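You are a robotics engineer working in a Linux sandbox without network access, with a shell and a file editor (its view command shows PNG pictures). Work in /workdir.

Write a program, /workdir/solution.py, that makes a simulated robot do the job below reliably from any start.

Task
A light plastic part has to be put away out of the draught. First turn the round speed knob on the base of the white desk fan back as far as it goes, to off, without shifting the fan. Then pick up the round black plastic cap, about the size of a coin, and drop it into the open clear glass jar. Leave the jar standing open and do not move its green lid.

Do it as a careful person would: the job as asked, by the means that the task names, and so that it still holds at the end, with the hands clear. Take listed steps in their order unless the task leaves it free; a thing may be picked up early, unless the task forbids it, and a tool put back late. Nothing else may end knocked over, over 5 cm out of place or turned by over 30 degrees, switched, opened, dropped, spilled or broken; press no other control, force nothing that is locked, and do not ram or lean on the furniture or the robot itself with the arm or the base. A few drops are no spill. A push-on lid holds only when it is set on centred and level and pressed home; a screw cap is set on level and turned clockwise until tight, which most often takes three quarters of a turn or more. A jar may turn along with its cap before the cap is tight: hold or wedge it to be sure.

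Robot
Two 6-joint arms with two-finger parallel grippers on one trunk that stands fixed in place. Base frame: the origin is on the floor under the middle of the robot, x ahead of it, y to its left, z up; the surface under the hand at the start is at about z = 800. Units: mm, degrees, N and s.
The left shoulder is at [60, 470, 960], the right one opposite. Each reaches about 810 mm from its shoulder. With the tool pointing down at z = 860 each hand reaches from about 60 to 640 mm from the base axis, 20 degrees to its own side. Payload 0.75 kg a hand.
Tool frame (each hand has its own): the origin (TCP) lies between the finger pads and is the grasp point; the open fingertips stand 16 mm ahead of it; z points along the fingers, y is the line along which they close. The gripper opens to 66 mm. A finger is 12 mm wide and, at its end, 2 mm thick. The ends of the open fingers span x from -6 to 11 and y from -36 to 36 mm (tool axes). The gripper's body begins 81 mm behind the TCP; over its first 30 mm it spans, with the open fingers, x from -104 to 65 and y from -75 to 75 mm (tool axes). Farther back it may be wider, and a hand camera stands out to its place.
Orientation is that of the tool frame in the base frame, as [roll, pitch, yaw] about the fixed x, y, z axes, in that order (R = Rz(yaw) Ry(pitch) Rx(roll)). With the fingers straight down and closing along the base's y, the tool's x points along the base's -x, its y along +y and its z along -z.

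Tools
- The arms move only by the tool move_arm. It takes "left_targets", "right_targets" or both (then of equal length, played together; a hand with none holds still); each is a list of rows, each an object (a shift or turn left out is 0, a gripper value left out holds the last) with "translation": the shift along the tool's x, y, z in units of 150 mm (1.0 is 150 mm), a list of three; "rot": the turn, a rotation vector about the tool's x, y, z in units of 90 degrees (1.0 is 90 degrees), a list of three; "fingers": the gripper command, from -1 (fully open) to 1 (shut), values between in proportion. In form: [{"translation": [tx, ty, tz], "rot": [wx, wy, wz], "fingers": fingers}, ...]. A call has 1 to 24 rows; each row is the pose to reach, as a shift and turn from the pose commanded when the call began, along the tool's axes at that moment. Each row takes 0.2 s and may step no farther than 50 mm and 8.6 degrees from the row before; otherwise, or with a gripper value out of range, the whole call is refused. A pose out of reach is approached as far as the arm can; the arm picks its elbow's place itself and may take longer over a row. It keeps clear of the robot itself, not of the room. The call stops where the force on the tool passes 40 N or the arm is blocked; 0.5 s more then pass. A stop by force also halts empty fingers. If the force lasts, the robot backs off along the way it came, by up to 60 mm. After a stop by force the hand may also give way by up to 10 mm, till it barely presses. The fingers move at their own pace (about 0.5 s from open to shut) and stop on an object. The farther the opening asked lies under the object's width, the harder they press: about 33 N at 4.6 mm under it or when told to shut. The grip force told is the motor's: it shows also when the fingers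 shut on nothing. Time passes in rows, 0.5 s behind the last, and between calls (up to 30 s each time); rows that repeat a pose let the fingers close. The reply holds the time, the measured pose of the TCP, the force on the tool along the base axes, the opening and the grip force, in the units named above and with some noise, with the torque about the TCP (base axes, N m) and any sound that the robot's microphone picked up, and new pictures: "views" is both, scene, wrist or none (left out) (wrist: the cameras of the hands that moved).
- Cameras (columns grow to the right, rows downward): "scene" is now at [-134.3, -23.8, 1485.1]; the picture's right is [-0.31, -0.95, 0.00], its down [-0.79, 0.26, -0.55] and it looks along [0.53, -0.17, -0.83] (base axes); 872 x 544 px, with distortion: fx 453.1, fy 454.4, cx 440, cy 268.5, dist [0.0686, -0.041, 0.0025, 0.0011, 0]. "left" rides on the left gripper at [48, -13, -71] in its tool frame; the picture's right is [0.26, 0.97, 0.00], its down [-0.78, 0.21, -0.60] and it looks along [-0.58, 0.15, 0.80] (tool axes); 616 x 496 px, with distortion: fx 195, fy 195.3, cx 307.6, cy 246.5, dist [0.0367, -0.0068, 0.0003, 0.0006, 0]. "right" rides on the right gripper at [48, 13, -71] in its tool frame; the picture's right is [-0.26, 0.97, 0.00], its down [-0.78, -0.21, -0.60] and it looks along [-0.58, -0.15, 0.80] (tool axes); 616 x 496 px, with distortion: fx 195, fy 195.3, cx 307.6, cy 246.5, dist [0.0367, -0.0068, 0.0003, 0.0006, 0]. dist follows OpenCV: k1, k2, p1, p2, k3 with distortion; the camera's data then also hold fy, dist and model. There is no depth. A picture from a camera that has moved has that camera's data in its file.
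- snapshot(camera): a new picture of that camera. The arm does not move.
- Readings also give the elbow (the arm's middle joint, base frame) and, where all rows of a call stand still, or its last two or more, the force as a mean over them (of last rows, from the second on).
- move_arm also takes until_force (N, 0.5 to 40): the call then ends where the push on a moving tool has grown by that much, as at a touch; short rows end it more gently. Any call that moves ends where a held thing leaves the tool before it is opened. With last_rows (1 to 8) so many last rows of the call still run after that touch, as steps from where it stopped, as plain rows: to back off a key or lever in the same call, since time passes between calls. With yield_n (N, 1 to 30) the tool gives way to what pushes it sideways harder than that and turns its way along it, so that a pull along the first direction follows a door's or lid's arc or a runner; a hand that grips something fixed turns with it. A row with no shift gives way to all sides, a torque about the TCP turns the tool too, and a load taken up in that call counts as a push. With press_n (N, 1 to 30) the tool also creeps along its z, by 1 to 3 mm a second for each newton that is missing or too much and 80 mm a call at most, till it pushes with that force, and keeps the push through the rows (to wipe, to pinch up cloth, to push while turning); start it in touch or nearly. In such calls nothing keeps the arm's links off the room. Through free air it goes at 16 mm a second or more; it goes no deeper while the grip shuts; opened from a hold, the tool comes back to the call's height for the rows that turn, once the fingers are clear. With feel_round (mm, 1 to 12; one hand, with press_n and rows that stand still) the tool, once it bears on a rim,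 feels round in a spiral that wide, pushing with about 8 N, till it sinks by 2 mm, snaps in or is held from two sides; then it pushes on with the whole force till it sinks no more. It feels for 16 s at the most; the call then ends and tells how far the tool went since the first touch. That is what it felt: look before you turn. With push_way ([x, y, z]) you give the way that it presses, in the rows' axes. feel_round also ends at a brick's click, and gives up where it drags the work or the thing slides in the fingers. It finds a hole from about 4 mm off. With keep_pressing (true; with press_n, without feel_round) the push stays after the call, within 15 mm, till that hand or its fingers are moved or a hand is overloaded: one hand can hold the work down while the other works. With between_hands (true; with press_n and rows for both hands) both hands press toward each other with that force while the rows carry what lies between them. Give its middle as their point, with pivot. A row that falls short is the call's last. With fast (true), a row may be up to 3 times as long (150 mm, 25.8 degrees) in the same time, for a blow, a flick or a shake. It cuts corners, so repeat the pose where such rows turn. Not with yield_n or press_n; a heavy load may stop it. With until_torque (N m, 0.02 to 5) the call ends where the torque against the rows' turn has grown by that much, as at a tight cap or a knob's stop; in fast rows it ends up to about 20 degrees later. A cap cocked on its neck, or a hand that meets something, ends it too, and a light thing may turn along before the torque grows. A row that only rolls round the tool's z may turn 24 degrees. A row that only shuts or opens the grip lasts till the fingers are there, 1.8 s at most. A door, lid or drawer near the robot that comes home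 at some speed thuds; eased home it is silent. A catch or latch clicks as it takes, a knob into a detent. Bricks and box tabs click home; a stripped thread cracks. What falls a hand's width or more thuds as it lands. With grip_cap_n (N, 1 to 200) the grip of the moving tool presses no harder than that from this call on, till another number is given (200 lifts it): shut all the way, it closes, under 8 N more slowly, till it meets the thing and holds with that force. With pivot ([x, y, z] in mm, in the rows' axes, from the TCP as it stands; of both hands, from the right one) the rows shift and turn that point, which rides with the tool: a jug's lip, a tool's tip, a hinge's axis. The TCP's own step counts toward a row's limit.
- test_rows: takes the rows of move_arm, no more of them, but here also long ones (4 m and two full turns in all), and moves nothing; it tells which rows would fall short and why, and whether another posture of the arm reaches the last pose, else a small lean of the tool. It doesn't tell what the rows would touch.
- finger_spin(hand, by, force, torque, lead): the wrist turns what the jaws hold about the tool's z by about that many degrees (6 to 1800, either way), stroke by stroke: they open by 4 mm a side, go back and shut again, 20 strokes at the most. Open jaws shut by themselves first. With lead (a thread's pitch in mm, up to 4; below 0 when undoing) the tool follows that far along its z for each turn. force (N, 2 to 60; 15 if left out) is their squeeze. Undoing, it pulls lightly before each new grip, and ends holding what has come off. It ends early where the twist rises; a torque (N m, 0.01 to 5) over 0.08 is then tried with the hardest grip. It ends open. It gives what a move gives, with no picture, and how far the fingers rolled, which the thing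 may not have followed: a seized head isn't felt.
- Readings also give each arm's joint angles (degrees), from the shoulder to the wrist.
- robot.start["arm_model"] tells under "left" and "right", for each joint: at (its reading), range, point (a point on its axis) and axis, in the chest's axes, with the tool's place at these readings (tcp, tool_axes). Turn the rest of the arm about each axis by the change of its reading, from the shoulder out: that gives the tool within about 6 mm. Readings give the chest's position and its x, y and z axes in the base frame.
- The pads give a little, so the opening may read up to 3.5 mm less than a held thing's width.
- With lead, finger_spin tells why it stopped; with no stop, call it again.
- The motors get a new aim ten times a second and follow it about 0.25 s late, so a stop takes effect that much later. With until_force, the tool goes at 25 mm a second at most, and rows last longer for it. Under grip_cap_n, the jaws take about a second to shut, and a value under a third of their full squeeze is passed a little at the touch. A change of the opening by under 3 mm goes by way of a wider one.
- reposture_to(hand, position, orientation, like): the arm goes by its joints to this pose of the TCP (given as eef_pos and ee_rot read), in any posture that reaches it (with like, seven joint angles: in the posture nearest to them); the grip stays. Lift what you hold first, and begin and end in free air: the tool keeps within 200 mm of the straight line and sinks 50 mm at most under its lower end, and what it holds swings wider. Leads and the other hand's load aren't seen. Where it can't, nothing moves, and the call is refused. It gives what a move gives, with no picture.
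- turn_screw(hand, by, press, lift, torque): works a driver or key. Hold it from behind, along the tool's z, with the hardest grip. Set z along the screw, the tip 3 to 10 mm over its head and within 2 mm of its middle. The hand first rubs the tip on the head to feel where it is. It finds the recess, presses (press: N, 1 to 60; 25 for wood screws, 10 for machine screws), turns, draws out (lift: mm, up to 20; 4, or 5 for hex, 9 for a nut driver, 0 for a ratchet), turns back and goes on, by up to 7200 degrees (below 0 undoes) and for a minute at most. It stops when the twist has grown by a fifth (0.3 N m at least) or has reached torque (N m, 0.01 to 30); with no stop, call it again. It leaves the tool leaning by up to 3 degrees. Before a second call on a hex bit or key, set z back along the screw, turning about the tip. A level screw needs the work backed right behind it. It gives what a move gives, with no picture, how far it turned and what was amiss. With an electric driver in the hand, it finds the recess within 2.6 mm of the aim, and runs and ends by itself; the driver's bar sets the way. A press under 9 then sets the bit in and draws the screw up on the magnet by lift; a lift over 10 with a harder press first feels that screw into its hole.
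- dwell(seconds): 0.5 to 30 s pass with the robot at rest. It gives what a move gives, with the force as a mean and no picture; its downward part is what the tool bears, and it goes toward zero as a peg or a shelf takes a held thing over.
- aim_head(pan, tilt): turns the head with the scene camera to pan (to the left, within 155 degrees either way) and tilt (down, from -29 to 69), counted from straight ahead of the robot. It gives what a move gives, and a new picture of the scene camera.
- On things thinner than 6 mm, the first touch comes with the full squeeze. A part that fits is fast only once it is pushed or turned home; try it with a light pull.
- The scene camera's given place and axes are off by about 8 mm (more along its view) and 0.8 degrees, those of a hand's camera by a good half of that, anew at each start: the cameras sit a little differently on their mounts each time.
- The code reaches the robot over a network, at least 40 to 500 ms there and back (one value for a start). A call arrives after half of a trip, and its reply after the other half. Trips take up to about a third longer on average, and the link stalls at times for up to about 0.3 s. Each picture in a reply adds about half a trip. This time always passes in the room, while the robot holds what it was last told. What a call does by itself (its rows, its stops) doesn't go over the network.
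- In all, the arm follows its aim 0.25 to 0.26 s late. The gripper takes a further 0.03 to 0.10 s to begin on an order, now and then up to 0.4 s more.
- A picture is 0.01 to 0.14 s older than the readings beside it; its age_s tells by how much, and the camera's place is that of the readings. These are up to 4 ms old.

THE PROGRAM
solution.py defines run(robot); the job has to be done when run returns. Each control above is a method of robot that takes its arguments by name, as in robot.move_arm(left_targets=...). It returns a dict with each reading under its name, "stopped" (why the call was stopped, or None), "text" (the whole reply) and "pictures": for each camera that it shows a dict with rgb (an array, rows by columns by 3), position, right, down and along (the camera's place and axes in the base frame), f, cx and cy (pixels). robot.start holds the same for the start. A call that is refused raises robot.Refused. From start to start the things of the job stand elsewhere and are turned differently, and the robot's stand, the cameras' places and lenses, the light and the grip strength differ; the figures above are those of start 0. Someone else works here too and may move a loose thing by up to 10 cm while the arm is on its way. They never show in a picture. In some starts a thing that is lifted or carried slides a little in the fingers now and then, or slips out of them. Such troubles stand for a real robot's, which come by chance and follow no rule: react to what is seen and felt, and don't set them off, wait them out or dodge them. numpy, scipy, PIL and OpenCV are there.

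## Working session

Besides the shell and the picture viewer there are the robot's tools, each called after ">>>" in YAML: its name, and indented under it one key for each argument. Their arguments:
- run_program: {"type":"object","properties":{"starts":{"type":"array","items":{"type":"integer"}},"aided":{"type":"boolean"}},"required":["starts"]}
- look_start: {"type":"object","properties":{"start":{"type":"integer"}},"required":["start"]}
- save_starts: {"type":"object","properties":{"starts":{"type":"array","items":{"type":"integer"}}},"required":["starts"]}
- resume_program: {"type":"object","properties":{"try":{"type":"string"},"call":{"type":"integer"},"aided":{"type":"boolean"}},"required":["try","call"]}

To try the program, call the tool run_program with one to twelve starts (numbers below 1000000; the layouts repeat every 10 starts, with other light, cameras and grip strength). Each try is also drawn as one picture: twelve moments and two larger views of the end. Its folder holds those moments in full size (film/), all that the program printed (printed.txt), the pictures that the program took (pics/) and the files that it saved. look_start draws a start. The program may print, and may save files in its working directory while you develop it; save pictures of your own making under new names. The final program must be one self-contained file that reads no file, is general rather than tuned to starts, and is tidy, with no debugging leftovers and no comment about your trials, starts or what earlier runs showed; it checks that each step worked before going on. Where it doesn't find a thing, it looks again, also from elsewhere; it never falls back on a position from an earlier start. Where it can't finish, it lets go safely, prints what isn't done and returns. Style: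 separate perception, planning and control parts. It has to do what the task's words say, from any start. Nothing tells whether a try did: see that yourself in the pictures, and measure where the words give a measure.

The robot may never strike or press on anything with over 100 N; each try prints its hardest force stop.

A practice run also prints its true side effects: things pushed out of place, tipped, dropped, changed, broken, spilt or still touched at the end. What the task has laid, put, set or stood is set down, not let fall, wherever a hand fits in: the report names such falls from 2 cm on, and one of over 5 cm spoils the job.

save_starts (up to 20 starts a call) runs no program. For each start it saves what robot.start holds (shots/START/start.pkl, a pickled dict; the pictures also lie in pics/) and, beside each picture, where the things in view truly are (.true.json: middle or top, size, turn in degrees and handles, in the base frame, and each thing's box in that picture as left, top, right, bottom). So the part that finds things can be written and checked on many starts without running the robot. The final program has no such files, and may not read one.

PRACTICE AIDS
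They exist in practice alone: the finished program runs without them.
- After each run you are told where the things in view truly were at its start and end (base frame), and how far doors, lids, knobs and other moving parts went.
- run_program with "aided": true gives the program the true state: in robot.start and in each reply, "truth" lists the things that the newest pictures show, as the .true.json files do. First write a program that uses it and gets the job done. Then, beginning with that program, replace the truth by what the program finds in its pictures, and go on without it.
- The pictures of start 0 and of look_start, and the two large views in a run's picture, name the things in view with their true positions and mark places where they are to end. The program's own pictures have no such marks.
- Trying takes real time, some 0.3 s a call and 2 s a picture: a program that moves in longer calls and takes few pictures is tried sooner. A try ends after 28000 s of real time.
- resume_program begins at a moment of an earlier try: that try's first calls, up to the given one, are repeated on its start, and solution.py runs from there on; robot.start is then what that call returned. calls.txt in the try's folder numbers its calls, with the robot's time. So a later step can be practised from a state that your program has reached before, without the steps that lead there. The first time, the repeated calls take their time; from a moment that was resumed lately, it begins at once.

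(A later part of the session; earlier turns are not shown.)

```bash
cd /workdir/dev; ls; wc -l p1.py p2.py p3.py; cat p3.py
```

```text
aid.py
bench.pkl
cand.pkl
captruth.pkl
common.py
draw.py
ev.py
fan0.py
geo.py
inj.py
kin.py
logs.py
mk.sh
nl
p1.py
p2.py
p3.py
probe5.py
probe_head.py
reg.py
sol.py
t1.py
t10.py
t11.py
t12.py
t13.py
t14.py
t15.py
t16.py
t17.py
t18.py
t19.py
t2.py
t20.py
t21.py
t22.py
t23.py
t24.py
t25.py
t26.py
t27.py
t28.py
t29.py
t3.py
t4.py
t5.py
t6.py
t7.py
t8.py
t9.py
tr.sh
views4.pkl
wrap.py
  492 p1.py
  360 p2.py
  492 p3.py
 1344 total


# ======================================================================================
# Control
# ======================================================================================

class Arm:
    """Moves one arm in the frame of its own readings."""

    MOST_ROWS, LONGEST_ROW = 24, 33.0

    def __init__(self, robot, side):
        self.robot, self.side, self.reply = robot, side, robot.start
        self.aim = self.reading()

    def reading(self):
        """The TCP's place and axes."""
        angles = self.reply[f"{self.side}_ee_rot"]
        return (np.array(self.reply[f"{self.side}_eef_pos"], float),
                Rotation.from_euler("xyz", angles, degrees=True).as_matrix())

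    @property
    def opening(self):
        return float(self.reply[f"{self.side}_grip_width"])

    def _send(self, frames, opening=None, **options):
        place, axes = self.aim
        rows = [{"translation": ((p - place) @ axes / 150).tolist(),
                 "rot": (turn_vector(axes.T @ a) / 90).tolist()} for p, a in frames]
        if opening is not None:
            rows[-1]["fingers"] = float(np.clip(1 - 2 * opening / FULL_OPENING, -1, 1))
        self.reply = self.robot.move_arm(**{f"{self.side}_targets": rows}, **options)
        self.aim = frames[-1]
        if self.reply["stopped"] or "out of reach" in self.reply["text"]:
            self.aim = self.reading()
            raise NotDone(f"a move ended early ({self.reply['stopped'] or 'out of reach'})")

    def follow(self, frames):
        """Command (place, axes) frames on straight legs."""
        rows = subdivide([self.aim] + frames, self.LONGEST_ROW)
        for first in range(0, len(rows), self.MOST_ROWS):
            self._send(rows[first:first + self.MOST_ROWS])


class RightArm(Arm):
    """The working arm.  Friction holds a joint while its command is within a band round it, so
    the command is led to the band's edge to move the joint, and to its middle to rest it."""

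    BAND_MIDDLE = np.array([0.0, -0.85, 0.2, 0.0, 0.0, 0.0])
    HALF_BAND = np.array([0.2, 1.0, 0.35, 0.25, 0.3, 0.25])
    LEAST_CHANGE = np.array([0.05, 0.1, 0.1, 0.15, 0.15, 0.3])

    def __init__(self, robot):
        super().__init__(robot, "right")
        self.middle = self.BAND_MIDDLE.copy()

    def _joints_and_lead(self):
        """The joints and the command's lead on them; the bands shift so as to hold that lead."""
        joints = joints_of(*self.reading())
        lead = np.clip(joints_of(*self.aim) - joints, self.BAND_MIDDLE - self.HALF_BAND - 1.5,
                       self.BAND_MIDDLE + self.HALF_BAND + 1.5)
        self.middle = np.clip(self.middle, lead - self.HALF_BAND, lead + self.HALF_BAND)
        return joints, lead

    def _resting(self):
        joints, _ = self._joints_and_lead()
        return frame_of(joints + (self.middle + self.BAND_MIDDLE) / 2)

    def lead(self, frames, step):
        joints, lead = self._joints_and_lead()
        commands = []
        for frame in subdivide([self.reading()] + frames, step):
            wanted = joints_of(*frame)
            change = wanted - joints
            moving = np.abs(change) > self.LEAST_CHANGE
            self.middle += (self.BAND_MIDDLE - self.middle) * np.minimum(np.abs(change) / 10, 1)
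            lead = np.where(moving, self.middle + np.sign(change) * self.HALF_BAND, lead)
            joints = np.where(moving, wanted, joints)
            commands.append(frame_of(wanted + lead))
        self.follow(commands)

    def set_fingers(self, opening, **options):
        self._send([self._resting()] * 2, opening, **options)

    def picture(self):
        self._send([self._resting()], views="wrist")
        return self.reply["pictures"][self.side]


class GuidedHand:
    """The right hand, steered in the bench map's frame with the help of its camera."""

    def __init__(self, arm, bench):
        self.arm, self.bench = arm, bench
        self.offset, self.twist = np.zeros(3), np.eye(3)    # from the readings to the truth
        self.mount = HAND_CAMERA - TIP
        self.finger_views = []
        self.ever_located = False
        self.located = False

    def frame(self):
        """The true tip point and tool axes."""
        place, axes = self.arm.reading()
        return place + axes @ TIP + self.offset, self.twist @ axes

    def pose(self):
        return pose_of(*self.frame())

    def miss(self, pose):
        return self.frame()[0] - pose[:3]

    def look(self, calibrate=False):
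        """Take a picture, locate it on the bench and so learn where the hand truly is."""
        view = View(self.arm.picture())
        read_place, read_axes = self.arm.reading()
        mount_axes = read_axes.T @ view.axes
        if calibrate:
            self.finger_views = self.finger_views[:6] + [(view, self.arm.opening)]
            self.mount = measure_mount(self.finger_views, mount_axes)
        hide_fingers(view, self.arm.opening, self.mount, mount_axes)
        tip, axes = self.frame()
        view.place, view.axes = tip + axes @ self.mount, axes @ mount_axes
        self.located = self.bench.locate(view, level_map=not self.ever_located)
        if self.located:
            self.ever_located = True
            axes = view.axes @ mount_axes.T
            self.twist = axes @ read_axes.T
            self.offset = view.place - axes @ self.mount - read_place - read_axes @ TIP
        return view

    def move(self, poses, step=30.0):
        axes = self.twist.T @ tool_axes(np.array(poses))
        self.arm.lead([(p[:3] - self.offset - a @ TIP, a) for p, a in zip(poses, axes)], step)

    def settle(self, pose, tolerance):
        """Go to a pose close by, again and again till the fingertips are there."""
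        for _ in range(5):
            if np.linalg.norm(self.miss(pose)) > tolerance:
                self.move([pose], 12.0)


class Pilot:
    """Keeps the picture of the world up to date and takes the hand through it."""

    def __init__(self, robot):
        self.robot = robot
        self.left, self.arm = Arm(robot, "left"), RightArm(robot)
        self.hand = self.world = None
        self.jar_in_sight = False

    def clear_the_view(self):
        """Draw both hands back, above the tall things, to their own sides."""
        upright = tool_axes(make_pose(np.zeros(3), 0, 0))
        place = self.left.reading()[0]
        if place[1] < 400:
            self.left.follow([(np.array([230, place[1] + 90, 1130]), upright),
                              (np.array([240, 470, 1170]), upright)])
        place = self.arm.reading()[0]
        self.arm.follow([(np.array([210, place[1], min(place[2], 1150)]), upright),
                         (np.array([200, -400, 1100]), upright)])
        self.arm.set_fingers(FULL_OPENING)

    def survey(self):
        """Map the bench, find the fan and the jar, and measure the hand's own errors."""
        self.clear_the_view()
        for pan, tilt in ((-10, 52), (-30, 48), (15, 48), (-10, 35)):
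            self.robot.aim_head(pan=pan, tilt=tilt)
            scene = self._head_view()
            fan = find_fan(scene)
            if fan is not None:
                break
        else:
            raise NotDone("the fan is not to be seen")
        self.hand = GuidedHand(self.arm, BenchMap(scene))
        self.world = World(fan, find_jar(scene), find_clutter(scene), doubt=30.0)
        for pose in viewpoints(self.world, self.world.in_front_of_fan(), self.hand.pose(), 5):
            self.travel(pose, guided=False)
            self.hand.look(calibrate=True)
            if self.hand.located:
                break
        else:
            raise NotDone("the hand camera does not recognise the bench")
        self.world = World(find_fan(scene) or fan, find_jar(scene), find_clutter(scene))
        self.arm.set_fingers(KNOB_OPENING)
        self.look(calibrate=True)
        if self.world.jar is None:
            self.search_jar(self.world.in_front_of_fan())

    def _head_view(self):
        return View(self.robot.snapshot(camera="scene")["pictures"]["scene"])

    def look_from_head(self):
        view, scene = self._head_view(), self.hand.bench.scene
        view.place, view.axes = scene.place, scene.axes
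        return view

    def note_jar(self, view):
        known = self.world.jar
        jar = find_jar(view, BENCH_AREA if known is None else area_round(known, 180))
        self.jar_in_sight = jar is not None
        if self.jar_in_sight:
            self.world.jar = jar
        return jar

    def confirm_jar(self, jar):
        """Give up a plan that was made for the jar at this place if it stands there no more."""
        if jar is not None and level_distance(jar, self.world.jar) > 12:
            raise NotDone("the jar has been moved")

    def look(self, calibrate=False):
        """A view of the hand camera; the jar is kept track of, by the head if need be."""
        view = self.hand.look(calibrate)
        self.world.arm_offset = self.hand.offset
        if self.note_jar(view) is None:
            self.note_jar(self.look_from_head())
        return view

    def search(self, spot, near, count):
        """Look from one place after another till `spot` finds its thing in a view."""
        for pose in viewpoints(self.world, near, self.hand.pose(), count):
            self.travel(pose)
            found = spot(self.look())
            if found is not None:
                return found
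        return None

    def search_jar(self, near):
        if self.search(self.note_jar, near, 7) is None:
            raise NotDone("the jar is not to be seen")

    def travel(self, goal, guided=True):
        """Go to a pose round the obstacles; the tighter or lower the way, the more often look."""
        opening, jar = self.arm.opening, self.world.jar
        path = plan_path(self.world, self.hand.pose(), goal, opening)
        poses = np.vstack([np.linspace(a, b, int(pose_distance(a, b) / 22) + 2)[1:]
                           for a, b in zip(path, path[1:])])
        while True:
            fingers, body, strain = self.world.assess(poses, opening)
            room = np.minimum(fingers, body)
            blind = np.maximum(12 * (room - 6), 40)
            blind = np.where(depth_below_rim(poses) > 0, np.minimum(blind, 70), blind)
            unsure = np.flatnonzero(guided & (pose_distance(poses, self.hand.pose()) > blind))
            count = max(unsure[0], 1) if len(unsure) else len(poses)
            leg, poses = poses[:count], poses[count:]
            self.hand.move(leg, 30 if room[:count].min() > 20 and strain[:count].max() < 0.8 else 12)
            self.hand.settle(leg[-1], max(room[count - 1] / 4, 3))
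            if not len(poses):
                return
            self.look()
            self.confirm_jar(jar)

    def withdraw(self):
        """Bring the hand up and clear of everything."""
        poses = high_poses(self.world)
        self.travel(poses[np.argmin(pose_distance(poses, self.hand.pose()) - 2 * poses[:, 2])])


class FanStep:
    """Turns the knob anticlockwise in short strokes till it stays behind at its stop."""

    GRIP = 7.0          # N: the fingers slip on the knob before the fan turns
    OVERRUN = 10.0      # how far the fingers go on past the knob's stop

    def __init__(self, pilot):
        self.pilot, self.hand, self.arm, self.world = pilot, pilot.hand, pilot.arm, pilot.world
        self.fan = pilot.world.fan
        self.first_place = None

    def shift(self):
        return level_distance(self.fan.knob, self.first_place)

    def read_knob(self, reach=8.0, calibrate=False):
        """Look at the knob, note its place and tell how far it is from off."""
        for wider in (1, 2):
            found = measure_knob(self.pilot.look(calibrate), self.fan.knob, reach * wider)
            if found:
                self.fan.knob, pointer = found
                if self.first_place is None:
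                    self.first_place = self.fan.knob
                return self.fan.angle_to_off(pointer)
        raise NotDone("the fan's knob is not to be seen")

    def centre(self, yaw, lean):
        """Bring the open fingers evenly round the knob, and tell how far it is from off."""
        for _ in range(4):
            self.hand.settle(knob_pose(self.fan, yaw, lean), 1.3)
            angle = self.read_knob()
            miss = np.abs(self.hand.miss(knob_pose(self.fan, yaw, lean)) @ self.hand.frame()[1])
            if np.all(miss < [2.5, 1.3, 2.5]):
                break
        if miss.max() > 4:
            raise NotDone("the fingers do not come to lie round the knob")
        return angle

    def swing(self, yaw, to_yaw, lean):
        yaws = np.linspace(yaw, to_yaw, int(abs(to_yaw - yaw) / 4) + 2)[1:]
        poses = knob_pose(self.fan, yaws, lean)
        if self.world.clearance(poses, KNOB_OPENING).min() < -3:
            raise NotDone("the jar has come into the hand's way")
        self.hand.move(poses, 20)

    def stroke(self, yaw, turn, lean):
        self.arm.set_fingers(0, grip_cap_n=self.GRIP)
        if not 25 < self.arm.opening < 36:
            raise NotDone("the fingers did not shut on the knob")
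        self.swing(yaw, yaw + turn, lean)
        self.arm.set_fingers(KNOB_OPENING)

    def attempt(self):
        self.arm.set_fingers(KNOB_OPENING)
        self.pilot.travel(plan_approach(self.world))
        self.read_knob(reach=15, calibrate=True)
        yaw, longest, lean = plan_strokes(self.world)
        self.pilot.travel(knob_pose(self.fan, yaw, lean, back=2), guided=False)
        for _ in range(int(130 / longest) + 4):
            before = self.centre(yaw, lean)
            turn = min(longest, max(before, 0) + self.OVERRUN)
            self.stroke(yaw, turn, lean)
            after = self.read_knob()
            if after < 8 and abs(before - after) < 3:
                break
            self.swing(yaw + turn, yaw, lean)
        else:
            raise NotDone("the knob does not go to its stop")
        self.pilot.travel(plan_approach(self.world), guided=False)
        if self.read_knob() > after + 3:
            raise NotDone("the knob has not stayed at its stop")


class CapStep:
    """Finds the cap, picks it up, drops it into the jar and looks that it lies there."""

    TOUCH, GRIP = 5.0, 20.0     # N: the fingers close gently, so as not to flick the cap away

    def __init__(self, pilot):
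        self.pilot, self.hand, self.arm, self.world = pilot, pilot.hand, pilot.arm, pilot.world
        self.doubted = []       # places where the cap seemed to be and was not
        self.misses = 0         # after a grip on nothing the next one goes deeper
        self.grasp = None       # the pose in which it was picked up
        self.held = None        # where it lies in the fingers, while they hold it
        self.cap = self.world.in_front_of_fan()     # where it is thought to be
        self.spot(self.hand.bench.scene)

    def sightings(self, view, reach):
        return [cap for cap in find_caps(view, self.cap, reach, self.doubted)
                if self.world.in_the_open(cap, view.place)]

    def spot(self, view):
        """Note the cap's place if the view shows it within reach, and give a plan to grip it."""
        for cap in self.sightings(view, 260)[:3]:
            plan = plan_grasp(self.world, cap, self.hand.pose())
            if plan is not None:
                self.cap = cap
                return plan
        return None

    def holding(self):
        """Whether the cap is in the fingers; if it has just left them, note where."""
        if self.held is not None and not 5 < self.arm.opening < 23:
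            self.held, self.cap = None, self.hand.frame()[0]
        return self.held is not None

    def check_hold(self):
        if not self.holding():
            raise NotDone("the cap is not in the fingers")

    def confirm_cap(self, jar, must_show):
        """Look that the cap and the jar have not gone elsewhere, and tell where the cap is."""
        expected, seen = self.cap, self.sightings(self.pilot.look(), 130)
        cap = seen[0] if seen else expected
        if level_distance(cap, expected) > 12 or (must_show and not seen):
            self.doubted.append(expected)
            self.cap = cap
            raise NotDone("the cap is not where it was seen")
        self.pilot.confirm_jar(jar)
        return cap

    def pick(self, yaw, lean, top):
        """Come down on the cap by stages, looking at each, then grip it and lift it."""
        self.arm.set_fingers(CAP_OPENING)
        jar = self.world.jar
        self.pilot.travel(raised(grasp_pose(self.cap, yaw, lean), top))
        for height in (min(top, 55.0), 15.0):       # its place is taken from the steeper views
            self.cap = self.confirm_cap(jar, must_show=True)
            self.grasp = raised(grasp_pose(self.cap, yaw, lean), -1.5 * min(self.misses, 2))
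            self.hand.settle(raised(self.grasp, height), 1.5 + height / 6)
        for _ in range(4):
            self.confirm_cap(jar, must_show=False)
            if np.all(np.abs(self.hand.miss(self.grasp) + UP) < [2, 2, 2.8]):
                break
            self.hand.settle(self.grasp, 1.8)
        for force in (self.TOUCH, self.GRIP):
            self.arm.set_fingers(0, grip_cap_n=force)
        tip, axes = self.hand.frame()
        self.held = (self.cap - tip) @ axes * [1, 0, 1]
        if not self.holding():
            self.doubted.append(self.cap)
            self.misses += 1
            raise NotDone("the fingers did not shut on the cap")
        self.hand.settle(raised(self.grasp, top), 8.0)

    def drop(self):
        """Bring the cap over the middle of the jar's mouth by stages and let it go."""
        self.check_hold()
        jar, held = self.world.jar, self.held
        pose = plan_release(self.world, held, self.hand.pose())
        self.pilot.travel(raised(pose, 35))
        for height in (12.0, 0.0, 0.0, 0.0, 0.0):
            self.pilot.look()
            self.check_hold()
            if not self.pilot.jar_in_sight:
                self.pilot.search_jar(jar)
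                raise NotDone("the jar was lost from sight")
            self.pilot.confirm_jar(jar)
            pose = release_pose(self.world.jar, held, *pose[3:])
            if np.all(np.abs(self.hand.miss(pose) - 1.5 * UP) < [3.5, 3.5, 5.5]):
                break
            self.hand.settle(raised(pose, height), 3.5)
        else:
            raise NotDone("the cap does not come to hang over the jar's mouth")
        self.held, self.cap = None, self.world.jar
        self.arm.set_fingers(RELEASE_OPENING)
        self.hand.move([raised(pose, 30)], 15)

    def in_jar(self):
        """Look down into the jar for the cap."""
        jar = self.world.jar
        self.pilot.travel(plan_peering(self.world, self.hand.pose()))
        self.arm.set_fingers(CAP_OPENING)
        view = self.pilot.look()
        self.pilot.confirm_jar(jar)
        return self.pilot.jar_in_sight and cap_lies_in(view, self.world.jar)

    def attempt(self):
        if not self.holding():
            if level_distance(self.cap, self.world.jar) < JAR_RADIUS + 5 and self.in_jar():
                return
            plan = self.pilot.search(self.spot, self.cap, 8)
            if plan is None:
                if self.grasp is not None and self.in_jar():
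                    return
                self.doubted, self.cap = [], self.world.in_front_of_fan()
                raise NotDone("the cap is not to be seen within reach")
            self.pick(*plan)
        self.drop()
        if not self.in_jar():
            raise NotDone("the cap is not to be seen in the jar")

    def put_back(self):
        """Set the cap down where it was picked up, if it is still in the fingers."""
        if self.holding():
            self.pilot.travel(raised(self.grasp, 20))
            self.hand.settle(raised(self.grasp, 1), 2.0)
            self.arm.set_fingers(RELEASE_OPENING)


def persist(step, attempts):
    """Try a step till it works, the attempts are used up or the same trouble keeps coming."""
    troubles = []
    while True:
        try:
            return step()
        except NotDone as trouble:
            troubles.append(str(trouble))
            if len(troubles) == attempts or troubles[-4:] == troubles[-1:] * 4:
                raise
            print(f"Trying again, because {trouble}.")


def run(robot):
    pilot = Pilot(robot)
    to_do = ["the fan is not turned off", "the cap is not seen in the jar"]
    let_go = []
    try:
        persist(pilot.survey, 3)
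        fan_step = FanStep(pilot)
        let_go = [lambda: pilot.arm.set_fingers(KNOB_OPENING), pilot.withdraw]
        persist(fan_step.attempt, 6)
        to_do.pop(0)
        print(f"The knob is at its stop, {fan_step.shift():.0f} mm from where it was first seen.")
        cap_step = CapStep(pilot)
        let_go = [cap_step.put_back, pilot.withdraw]
        persist(cap_step.attempt, 12)
        to_do.pop(0)
        print("The cap lies in the jar.")
    except (NotDone, robot.Refused) as trouble:
        print(f"Not done: {' and '.join(to_do)}, because {trouble}.")
    for step in let_go:
        try:
            persist(step, 3)
        except (NotDone, robot.Refused) as trouble:
            print(f"Not done: the hand is not free and clear, because {trouble}.")
```

```bash
cd /workdir/dev; cat p1.py
```

```text
"""Turn the desk fan off at its knob, then drop the black cap into the glass jar.

The arm's readings are some millimetres and degrees off, so the hand is steered by sight:
every picture of the hand camera is matched against the wood grain of the bench, and the
camera's place on the hand is measured from the outline of the fingers.  Units: mm, degrees.
"""
from dataclasses import dataclass

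import cv2
import numpy as np
from scipy import ndimage
from scipy.optimize import least_squares
from scipy.spatial.transform import Rotation

# ======================================================================================
# Sizes of the things and of the robot
# ======================================================================================

TABLE_Z = 800.0
BENCH_AREA = (150, 760, -560, 360)      # x from, x to, y from, y to

FAN_BASE_RADIUS = 105.0
KNOB_OFFSET = 65.0                      # from the middle of the base toward the fan's front
KNOB_RINGS = ((16.1, 36.0), (15.4, 50.4))   # radius, height over the bench
KNOB_FIN = (14.9, 3.9, 50.4, 62.7)      # half length, half width, foot and top over the bench
KNOB_HEIGHT, POINTER_HEIGHT = 48.0, 64.3

JAR_RADIUS, JAR_HEIGHT, JAR_FLOOR = 32.0, 88.0, 4.0
JAR_RING_RADIUS, JAR_RING_HEIGHT = 26.3, 73.5   # the green ring under the thread
CAP_RADIUS, CAP_HEIGHT = 9.0, 10.0

TIP = np.array([3.0, 0.0, 16.0])        # the point between the fingertips, in tool axes
HAND_CAMERA = np.array([48.0, 13.0, -71.0])
HAND_CAMERA_AXES = np.array([[-0.26, 0.97, 0.0], [-0.78, -0.21, -0.6], [-0.58, -0.15, 0.8]]).T
FULL_OPENING = 66.0
SHOULDER = np.array([60.0, -470.0, 960.0])
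UPPER_ARM, FOREARM, HAND_LENGTH = 305.9, 300.0, 199.7
UP = np.array([0.0, 0.0, 1.0])


class NotDone(Exception):
    """A step of the job cannot be finished."""


def wrap(angle):
    return (angle + 180.0) % 360.0 - 180.0


def direction(azimuth):
    """Level unit vectors at these azimuths."""
    a = np.radians(azimuth)
    return np.stack([np.cos(a), np.sin(a), np.zeros_like(a)], -1)


def azimuth_of(vector):
    return np.degrees(np.arctan2(vector[..., 1], vector[..., 0]))


def at_height(point, height):
    return np.array([point[0], point[1], TABLE_Z + height])


def circle(centre, radius, height, count=48):
    return at_height(centre, height) + radius * direction(np.arange(count) * 360.0 / count)


def level_distance(a, b):
    return np.linalg.norm(np.asarray(a)[..., :2] - np.asarray(b)[..., :2], axis=-1)


def turn_matrix(rotation_vector):
    return Rotation.from_rotvec(rotation_vector, degrees=True).as_matrix()


def turn_vector(matrix):
    return Rotation.from_matrix(matrix).as_rotvec(degrees=True)


# ======================================================================================
# Perception
# ======================================================================================

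class View:
    """A picture with its camera: `axes` (right, down, along as columns) and `place`."""

    def __init__(self, picture):
        self.rgb = np.asarray(picture["rgb"], np.float32)
        self.focal = np.array([picture["f"], picture.get("fy", picture["f"])], float)
        self.centre = np.array([picture["cx"], picture["cy"]], float)
        self.distortion = np.array(picture.get("dist", np.zeros(5)), float)
        axes = np.column_stack([picture["right"], picture["down"], picture["along"]])
        self.axes = Rotation.from_matrix(axes).as_matrix()
        self.place = np.array(picture["position"], float)
        self.free = np.zeros(self.rgb.shape[:2], np.float32)    # 1 where the room shows
        self.free[2:-2, 2:-2] = 1.0

    def pixels(self, local):
        """Pixels of points given in the camera's own axes."""
        xy = np.clip(local[..., :2] / np.maximum(local[..., 2:], 1e-3), -50, 50)
        x, y = xy[..., 0], xy[..., 1]
        k1, k2, p1, p2, k3 = self.distortion
        limit = 1.1 * np.sum((self.centre / self.focal) ** 2)
        inside = x * x + y * y < limit
        r2 = np.minimum(x * x + y * y, limit)
        gain = 1 + r2 * (k1 + r2 * (k2 + r2 * k3))
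        u = x * gain + inside * (2 * p1 * x * y + p2 * (r2 + 2 * x * x))
        v = y * gain + inside * (p1 * (r2 + 2 * y * y) + 2 * p2 * x * y)
        return np.stack([u, v], -1) * self.focal + self.centre

    def project(self, points):
        return self.pixels((np.asarray(points) - self.place) @ self.axes)

    def flatten(self, image, grid):
        """Resample an image of this view on a grid of points."""
        uv = self.project(grid).astype(np.float32)
        return cv2.remap(image.astype(np.float32), uv, None, cv2.INTER_LINEAR,
                         borderMode=cv2.BORDER_REPLICATE)

    def sees(self, points):
        return sample(self.free, self.project(points)) > 0.5


def sample(image, uv):
    return ndimage.map_coordinates(image, [uv[..., 1], uv[..., 0]], order=1, mode="nearest")


def blur(image, sigma):
    return cv2.GaussianBlur(image.astype(np.float32), (0, 0), sigma)


def level_grid(area, height, step=1.0):
    x, y = np.meshgrid(np.arange(area[0], area[1], step), np.arange(area[2], area[3], step),
                       indexing="ij")
    return np.dstack([x, y, np.full(x.shape, TABLE_Z + height)])


def area_round(point, reach):
    return point[0] - reach, point[0] + reach, point[1] - reach, point[1] + reach


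def ring_mean(image, inner, outer, step=1.0, toward=0.0, spread=180.0):
    """Mean of a flattened image over a ring, or a sector of it, round every cell."""
    n = int(outer / step) + 1
    offsets = np.moveaxis(np.mgrid[-n:n + 1, -n:n + 1], 0, -1) * step
    radius = np.linalg.norm(offsets, axis=-1)
    kernel = (radius >= inner) & (radius <= outer)
    kernel &= np.abs(wrap(azimuth_of(offsets) - toward)) <= spread
    return cv2.filter2D(image.astype(np.float32), -1, (kernel / kernel.sum()).astype(np.float32))


def peak(score, grid):
    cell = np.unravel_index(np.argmax(score), score.shape)
    return grid[cell].copy(), float(score[cell])


def best_shift(score_of, dimensions, reach, count=15):
    """The shift within `reach` that scores highest on a lattice, and its score."""
    ticks = [np.linspace(-reach, reach, count)] * dimensions + [[0.0]] * (3 - dimensions)
    shifts = np.stack(np.meshgrid(*ticks), -1).reshape(-1, 3)
    return peak(score_of(shifts[:, None, :]), shifts)


def hit_table(origin, rays):
    return origin + rays * (TABLE_Z - origin[2]) / rays[:, 2:]


# ---- where a camera is --------------------------------------------------------------

def wood_mask(view):
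    red, green, blue = np.moveaxis(blur(view.rgb, 2.0) + 4, -1, 0)
    mask = ((red > 1.22 * blue) & (red > 1.13 * green) & (red < 2.6 * green)).astype(np.uint8)
    mask = cv2.morphologyEx(mask, cv2.MORPH_OPEN, np.ones((5, 5), np.uint8))
    return cv2.morphologyEx(mask, cv2.MORPH_CLOSE, np.ones((11, 11), np.uint8)) * view.free


class BenchMap:
    """The bench's wood grain as the scene camera saw it; other views are located on it."""

    CELL = 2.0
    HALF_PATCH = 12
    FEWEST_MATCHES = 12

    def __init__(self, scene):
        self.scene = scene
        self.fine_grid = level_grid(BENCH_AREA, 0.0, self.CELL / 2)
        self.grid = self._halve(self.fine_grid)
        self.grain = self._grain(scene)[0]

    @staticmethod
    def _halve(image):
        return cv2.resize(image, None, fx=0.5, fy=0.5, interpolation=cv2.INTER_AREA)

    def _grain(self, view):
        tone = np.log(view.rgb @ [0.5, 0.35, 0.15] + 10)
        flat = self._halve(view.flatten(np.dstack([tone, wood_mask(view)]), self.fine_grid))
        wood = cv2.erode((flat[..., 1] > 0.9).astype(np.float32), np.ones((3, 3), np.uint8))
        fine, coarse = (blur(flat[..., 0] * wood, s) / (blur(wood, s) + 1e-4) for s in (0.8, 5))
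        return (fine - coarse) * wood, wood

    def _matches(self, view, search, tolerance):
        """Patches of grain: where the view puts them and where the map has them."""
        grain, wood = self._grain(view)
        half = self.HALF_PATCH
        cover = cv2.blur(wood, (2 * half + 1, 2 * half + 1))
        seen, mapped = [], []
        for i, j in np.argwhere(cover[half:-half:8, half:-half:8] > 0.7) * 8 + half:
            top, left = max(0, i - half - search), max(0, j - half - search)
            window = self.grain[top:i + half + search + 1, left:j + half + search + 1]
            patch = grain[i - half:i + half + 1, j - half:j + half + 1]
            fit = cv2.matchTemplate(window, patch, cv2.TM_CCOEFF_NORMED)
            a, b = np.unravel_index(fit.argmax(), fit.shape)
            if fit[a, b] < 0.4 or a in (0, fit.shape[0] - 1) or b in (0, fit.shape[1] - 1):
                continue
            rest = [0.5 * (before - after) / min(before - 2 * here + after, -1e-6)
                    for before, here, after in (fit[a - 1:a + 2, b], fit[a, b - 1:b + 2])]
            seen.append(self.grid[i, j])
            mapped.append(self.grid[top + half + a, left + half + b]
                          + self.CELL * np.append(rest, 0))
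        seen, mapped = np.reshape(seen, (-1, 3)), np.reshape(mapped, (-1, 3))
        if len(seen) < self.FEWEST_MATCHES:
            return seen, mapped
        agree = cv2.findHomography(seen[:, :2], mapped[:, :2], cv2.RANSAC, tolerance,
                                   maxIters=4000)[1].ravel() > 0
        return seen[agree], mapped[agree]

    def locate(self, view, level_map=False):
        """Correct the view's camera pose, and with `level_map` the map's own tilt too.

        Returns False, with the view as it was, if too little grain is recognised.
        """
        scene, given = self.scene, (view.axes, view.place)
        for search, tolerance in ((30, 5.0), (5, 2.0), (3, 1.2)):
            seen, mapped = self._matches(view, search, tolerance)
            if len(seen) < self.FEWEST_MATCHES:
                view.axes, view.place = given
                return False
            rays, map_rays = seen - view.place, mapped - scene.place
            weight = 200 / np.maximum(np.linalg.norm(rays, axis=1, keepdims=True), 200)

            def misfit(x):
                here = hit_table(view.place + x[:3], rays @ turn_matrix(x[3:6]).T)
                there = hit_table(scene.place, map_rays @ turn_matrix([*x[6:], 0]).T)
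                return np.concatenate([((here - there)[:, :2] * weight).ravel(),
                                       x[:6] * 0.02, x[6:] * (0.3 if level_map else 1e3)])

            x = least_squares(misfit, np.zeros(8), loss="soft_l1").x
            view.place, view.axes = view.place + x[:3], turn_matrix(x[3:6]) @ view.axes
            if level_map:
                scene.axes = turn_matrix([*x[6:], 0]) @ scene.axes
                self.grain = self._grain(scene)[0]
        return True


# ---- the fingers --------------------------------------------------------------------

def finger_corners(opening, side, length):
    """The outline of a finger's end as its camera sees it, from the tip point in tool axes."""
    inner = opening / 2 + 0.75
    corners = np.array([(-4.5 - 0.166 * length, inner, -length),
                        (-4.5, inner, 0), (4.5, inner, 0), (4.5, inner + 4.2, 0),
                        (4.5 + 0.213 * length, inner + 4.2 + 0.394 * length, -length)])
    return corners * [1, side, 1]


def hide_fingers(view, opening, mount, mount_axes):
    """Mark the fingers in a hand view as not showing the room."""
    for side in (-1, 1):
        corners = view.pixels((finger_corners(opening, side, 30) - mount) @ mount_axes)
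        corners[0] += 15 * (corners[0] - corners[1])
        corners[4] += 15 * (corners[4] - corners[3])
        cv2.fillPoly(view.free, [corners.round().astype(np.int32)], 0.0)
    view.free = cv2.erode(view.free, np.ones((5, 5), np.uint8))


def measure_mount(samples, mount_axes):
    """The hand camera's place from the tip point, from (view, opening) pairs."""
    mount = HAND_CAMERA - TIP
    for reach, count, gap in ((15.0, 21, 2.5), (2.0, 9, 1.2), (0.5, 7, 1.2)):
        def contrast(shifts):
            total = 0.0
            for view, opening in samples:
                tone = np.log(blur(view.rgb.max(-1), 0.8 * gap) + 30)
                for side in (-1, 1):
                    corners = finger_corners(opening, side, 30)
                    for k, n in ((0, 15), (1, 9), (3, 15)):
                        edge = np.linspace(corners[k], corners[k + 1], n)
                        uv = view.pixels((edge - mount - shifts) @ mount_axes)
                        middle = (uv[:, 1:] + uv[:, :-1]) / 2
                        out = np.diff(uv, axis=1)[..., ::-1] * [side, -side]
                        out *= gap / np.linalg.norm(out, axis=-1, keepdims=True)
                        step = sample(tone, middle + out) - sample(tone, middle - out)
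                        total = total + np.arcsinh(step / 0.15).sum(-1)
            return total
        mount = mount + best_shift(contrast, 3, reach, count)[0]
    return mount


# ---- outlines of things -------------------------------------------------------------

def silhouette(view, parts):
    """Pixels along the joint outline of convex parts, with their outward normals."""
    hulls = [cv2.convexHull(view.project(part).astype(np.float32))[:, 0] for part in parts]
    points, normals = [], []
    for hull in hulls:
        loop = np.vstack([hull, hull[:1]])
        along = np.append(0, np.cumsum(np.linalg.norm(np.diff(loop, axis=0), axis=1)))
        even = np.column_stack([np.interp(np.linspace(0, along[-1], 61), along, c) for c in loop.T])
        for a, b in zip(even, even[1:]):
            middle = tuple((a + b) / 2)
            if all(cv2.pointPolygonTest(h, middle, False) < 0 for h in hulls if h is not hull):
                points.append(middle)
                normals.append((b - a)[::-1] * [1, -1] / (np.linalg.norm(b - a) + 1e-9))
    return np.array(points), np.array(normals)


def fit_outline(view, tone, parts, reach):
    """The level shift that lays the parts' outline on steps from low tone inside to high
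    tone outside, and the strength of those steps."""
    anchor = np.vstack(parts).mean(0)
    pixel = np.linalg.norm(anchor - view.place) / view.focal[0]
    total = np.zeros(3)
    for span in (reach, reach / 6, reach / 30):
        gap = max(1.2, span / 8 / pixel)
        smooth = blur(tone, 0.6 * gap)
        points, normals = silhouette(view, [part + total for part in parts])

        def contrast(shifts):
            uv = points + view.project(anchor + total + shifts) - view.project(anchor + total)
            step = sample(smooth, uv + gap * normals) - sample(smooth, uv - gap * normals)
            return np.mean(np.arcsinh(step / 0.1) * sample(view.free, uv), -1)

        shift, strength = best_shift(contrast, 2, span, 21)
        total = total + shift
    return total, strength


# ---- the fan ------------------------------------------------------------------------

@dataclass
class Fan:
    knob: np.ndarray    # on the knob's axis
    heading: float      # the azimuth that it blows toward

    def angle_to_off(self, pointer):
        """How far the knob has to go anticlockwise; the 0 mark lies toward the column."""
        return wrap(self.heading + 180.0 - pointer)


def find_fan(view):
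    """The fan is a white disc of the base's size with a grey knob off its middle."""
    whiteness = view.rgb.min(-1) * view.free
    grid = level_grid((150, 900, -750, 500), 6.0, 3.0)
    flat = view.flatten(whiteness, grid)
    white = flat > 0.45 * np.percentile(whiteness, 99)
    base, roundness = peak(ring_mean(white, 80, 99, 3.0) - ring_mean(white, 113, 130, 3.0), grid)
    if roundness < 0.75:
        return None
    whiteness = whiteness / np.median(flat[level_distance(grid, base) < 95])
    rim = np.vstack([circle(base, FAN_BASE_RADIUS, height) for height in (1.0, 10.0)])
    base = base + fit_outline(view, -whiteness, [rim], 12.0)[0]

    grid = level_grid(area_round(base, 120), KNOB_HEIGHT)
    flat = view.flatten(whiteness, grid)
    plinth = ring_mean(flat, 22, 30)
    likely = (np.abs(level_distance(grid, base) - KNOB_OFFSET) < 12) & (plinth > 0.75)
    knob, contrast = peak((plinth - ring_mean(flat, 0, 17)) * likely, grid)
    if contrast < 0.2:
        return None
    knob = fit_knob(view, np.log(view.rgb.mean(-1) + 30), knob, 10.0)
    return Fan(knob, float(azimuth_of(knob - base)))


def knob_parts(knob, pointer):
    body = np.vstack([circle(knob, radius, height) for radius, height in KNOB_RINGS])
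    length, width, foot, top = KNOB_FIN
    fin = [at_height(knob, height) + a * direction(pointer) + b * direction(pointer + 90)
           for a in (-length, length) for b in (-width, width) for height in (foot, top)]
    return [body, np.array(fin)]


def fit_knob(view, tone, knob, reach):
    fits = [fit_outline(view, tone, knob_parts(knob, fin), reach) for fin in range(0, 180, 15)]
    return knob + max(fits, key=lambda fit: fit[1])[0]


def measure_knob(view, knob, reach):
    """The knob's place and the azimuth of its white pointer in a close view, or None."""
    tone = np.log(view.rgb.mean(-1) + 30)
    knob = fit_knob(view, tone, knob, reach)
    angles = np.arange(0.0, 360.0, 0.5)
    for _ in range(2):
        mark = at_height(knob, POINTER_HEIGHT) + np.arange(6, 14)[:, None, None] * direction(angles)
        left, on, right = (sample(tone, view.project(mark + side * direction(angles + 90)))
                           for side in (-2.4, 0.0, 2.4))
        stripe = np.mean(on - np.maximum(left, right), 0)
        pointer, clarity = peak(ndimage.gaussian_filter1d(stripe, 4, mode="wrap"), angles)
        shift, strength = fit_outline(view, tone, knob_parts(knob, pointer), 2.0)
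        knob = knob + shift
    return (knob, float(pointer)) if strength > 0.4 and clarity > 0.08 else None


# ---- the jar ------------------------------------------------------------------------

def find_jar(view, area=BENCH_AREA):
    """The jar's place, from the thin green ring round its neck (the lid is a full disc)."""
    red, green, blue = np.moveaxis(blur(view.rgb, 0.6), -1, 0)
    greenness = np.clip((green - (0.7 * red + 0.3 * blue)) / (green + 30), -0.03, 0.2)

    def ring_score(area, step):
        grid = level_grid(area, JAR_RING_HEIGHT, step)
        flat, free = view.flatten(greenness, grid), view.flatten(view.free, grid)
        total, shown = 0.0, 0.0
        for toward in range(0, 360, 30):
            inside, on, outside = (
                ring_mean(flat, JAR_RING_RADIUS + a, JAR_RING_RADIUS + b, step, toward, 15)
                for a, b in ((-9, -5), (-1.6, 1.6), (5, 9)))
            visible = ring_mean(free, JAR_RING_RADIUS - 3, JAR_RING_RADIUS + 3, step, toward, 15)
            total = total + np.tanh((on - np.maximum(inside, outside)) / 0.08) * visible
            shown = shown + visible
        return peak(total / np.maximum(shown, 8), grid)

    jar, score = ring_score(area, 1.5)
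    return ring_score(area_round(jar, 42), 0.4)[0] if score > 0.3 else None


# ---- the cap ------------------------------------------------------------------------

def colour_hole(view, area):
    """Per cell: how much less red a cap-sized disc is than the wood all round it."""
    redness = view.rgb[..., 0] - view.rgb[..., 1]
    wood = wood_mask(view)
    floor = 1.0 + 0.1 * np.sum(redness * wood) / max(wood.sum(), 1.0)
    flat = view.flatten(redness, level_grid(area, 0.6 * CAP_HEIGHT))
    around = np.sort([ring_mean(flat, 12, 17, 1.0, toward, 22.5) for toward in range(0, 360, 45)], 0)
    inside = ring_mean(flat, 0, CAP_RADIUS - 2)
    return np.log((around[:5].clip(0) + floor) / (inside.clip(0) + floor)).mean(0)


def round_rim(view, area, height):
    """Per cell: how well the edges round it follow a circle of the cap's size."""
    tone = np.log(blur(view.rgb.mean(-1), 0.6) + 15)
    slope_x, slope_y = np.gradient(blur(view.flatten(tone, level_grid(area, height)), 0.8))
    votes = []
    for x, y, _ in direction(np.arange(0.0, 360.0, 15.0)).astype(np.float32):
        facing = np.abs(slope_x * x + slope_y * y) - np.abs(slope_x * y - slope_y * x)
        on_rim = [cv2.warpAffine(facing, np.array([[1, 0, -r * y], [0, 1, -r * x]]),
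                                 facing.shape[::-1]) for r in CAP_RADIUS + np.array([-2, -0.5, 1])]
        votes.append(np.arcsinh(np.mean(on_rim, 0) / 0.02))
    return np.mean(votes, 0)


def find_caps(view, near, reach, doubted):
    """Places on the bench that look like the cap, the likeliest first.  It may glint or lie
    on its side, so less likeness is asked for the nearer a place is to where it should be."""
    area = area_round(near, reach)
    grid = level_grid(area, CAP_HEIGHT / 2)
    hole = colour_hole(view, area)
    likeness = hole + round_rim(view, area, CAP_HEIGHT - 0.5)
    likely = (hole > 0.17) & (likeness == ndimage.maximum_filter(likeness, 25))
    likely &= ring_mean(view.flatten(view.free, grid), 0, CAP_RADIUS + 3) > 0.9
    places, away = grid[likely], level_distance(grid[likely], near)
    score = likeness[likely] + 0.5 * np.exp(-away / 60) - away / 600
    for place in doubted:
        score -= 0.4 * (level_distance(places, place) < 12)
    return [places[k] for k in np.argsort(-score) if score[k] > 1.55]


def cap_lies_in(view, jar):
    """Whether the cap shows on the jar's floor, in a view down through its mouth."""
    area = area_round(jar, 45)
    grid = level_grid(area, JAR_FLOOR + CAP_HEIGHT - 0.5)
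    red = view.flatten(np.log(view.rgb[..., 0] + 15), grid)
    darkness = ring_mean(red, 11, 15) - ring_mean(red, 0, CAP_RADIUS - 2)
    score = round_rim(view, area, JAR_FLOOR + CAP_HEIGHT - 0.5) + darkness.clip(0, 0.4)
    return score[level_distance(grid, jar) < 21].max() > 1.55


def find_clutter(view):
    """A grid and the distance from each cell to white or green things lying on the bench."""
    step = 3.0
    grid = level_grid(BENCH_AREA, 12.0, step)
    red, green, blue = np.moveaxis(view.flatten(view.rgb, grid), -1, 0)
    white = blue > 0.35 * np.percentile(view.rgb[..., 2], 99)
    white, lid = (ndimage.binary_opening(mask, np.ones((9, 9)))
                  for mask in (white, green > 1.4 * red + 8))
    solid = white | ndimage.binary_dilation(lid, iterations=4)      # the lid's side is dark
    things, count = ndimage.label(solid)
    for thing in range(1, count + 1):
        solid |= ndimage.binary_closing(things == thing, np.ones((17, 17)))
    return grid, step * ndimage.distance_transform_edt(~solid)
```

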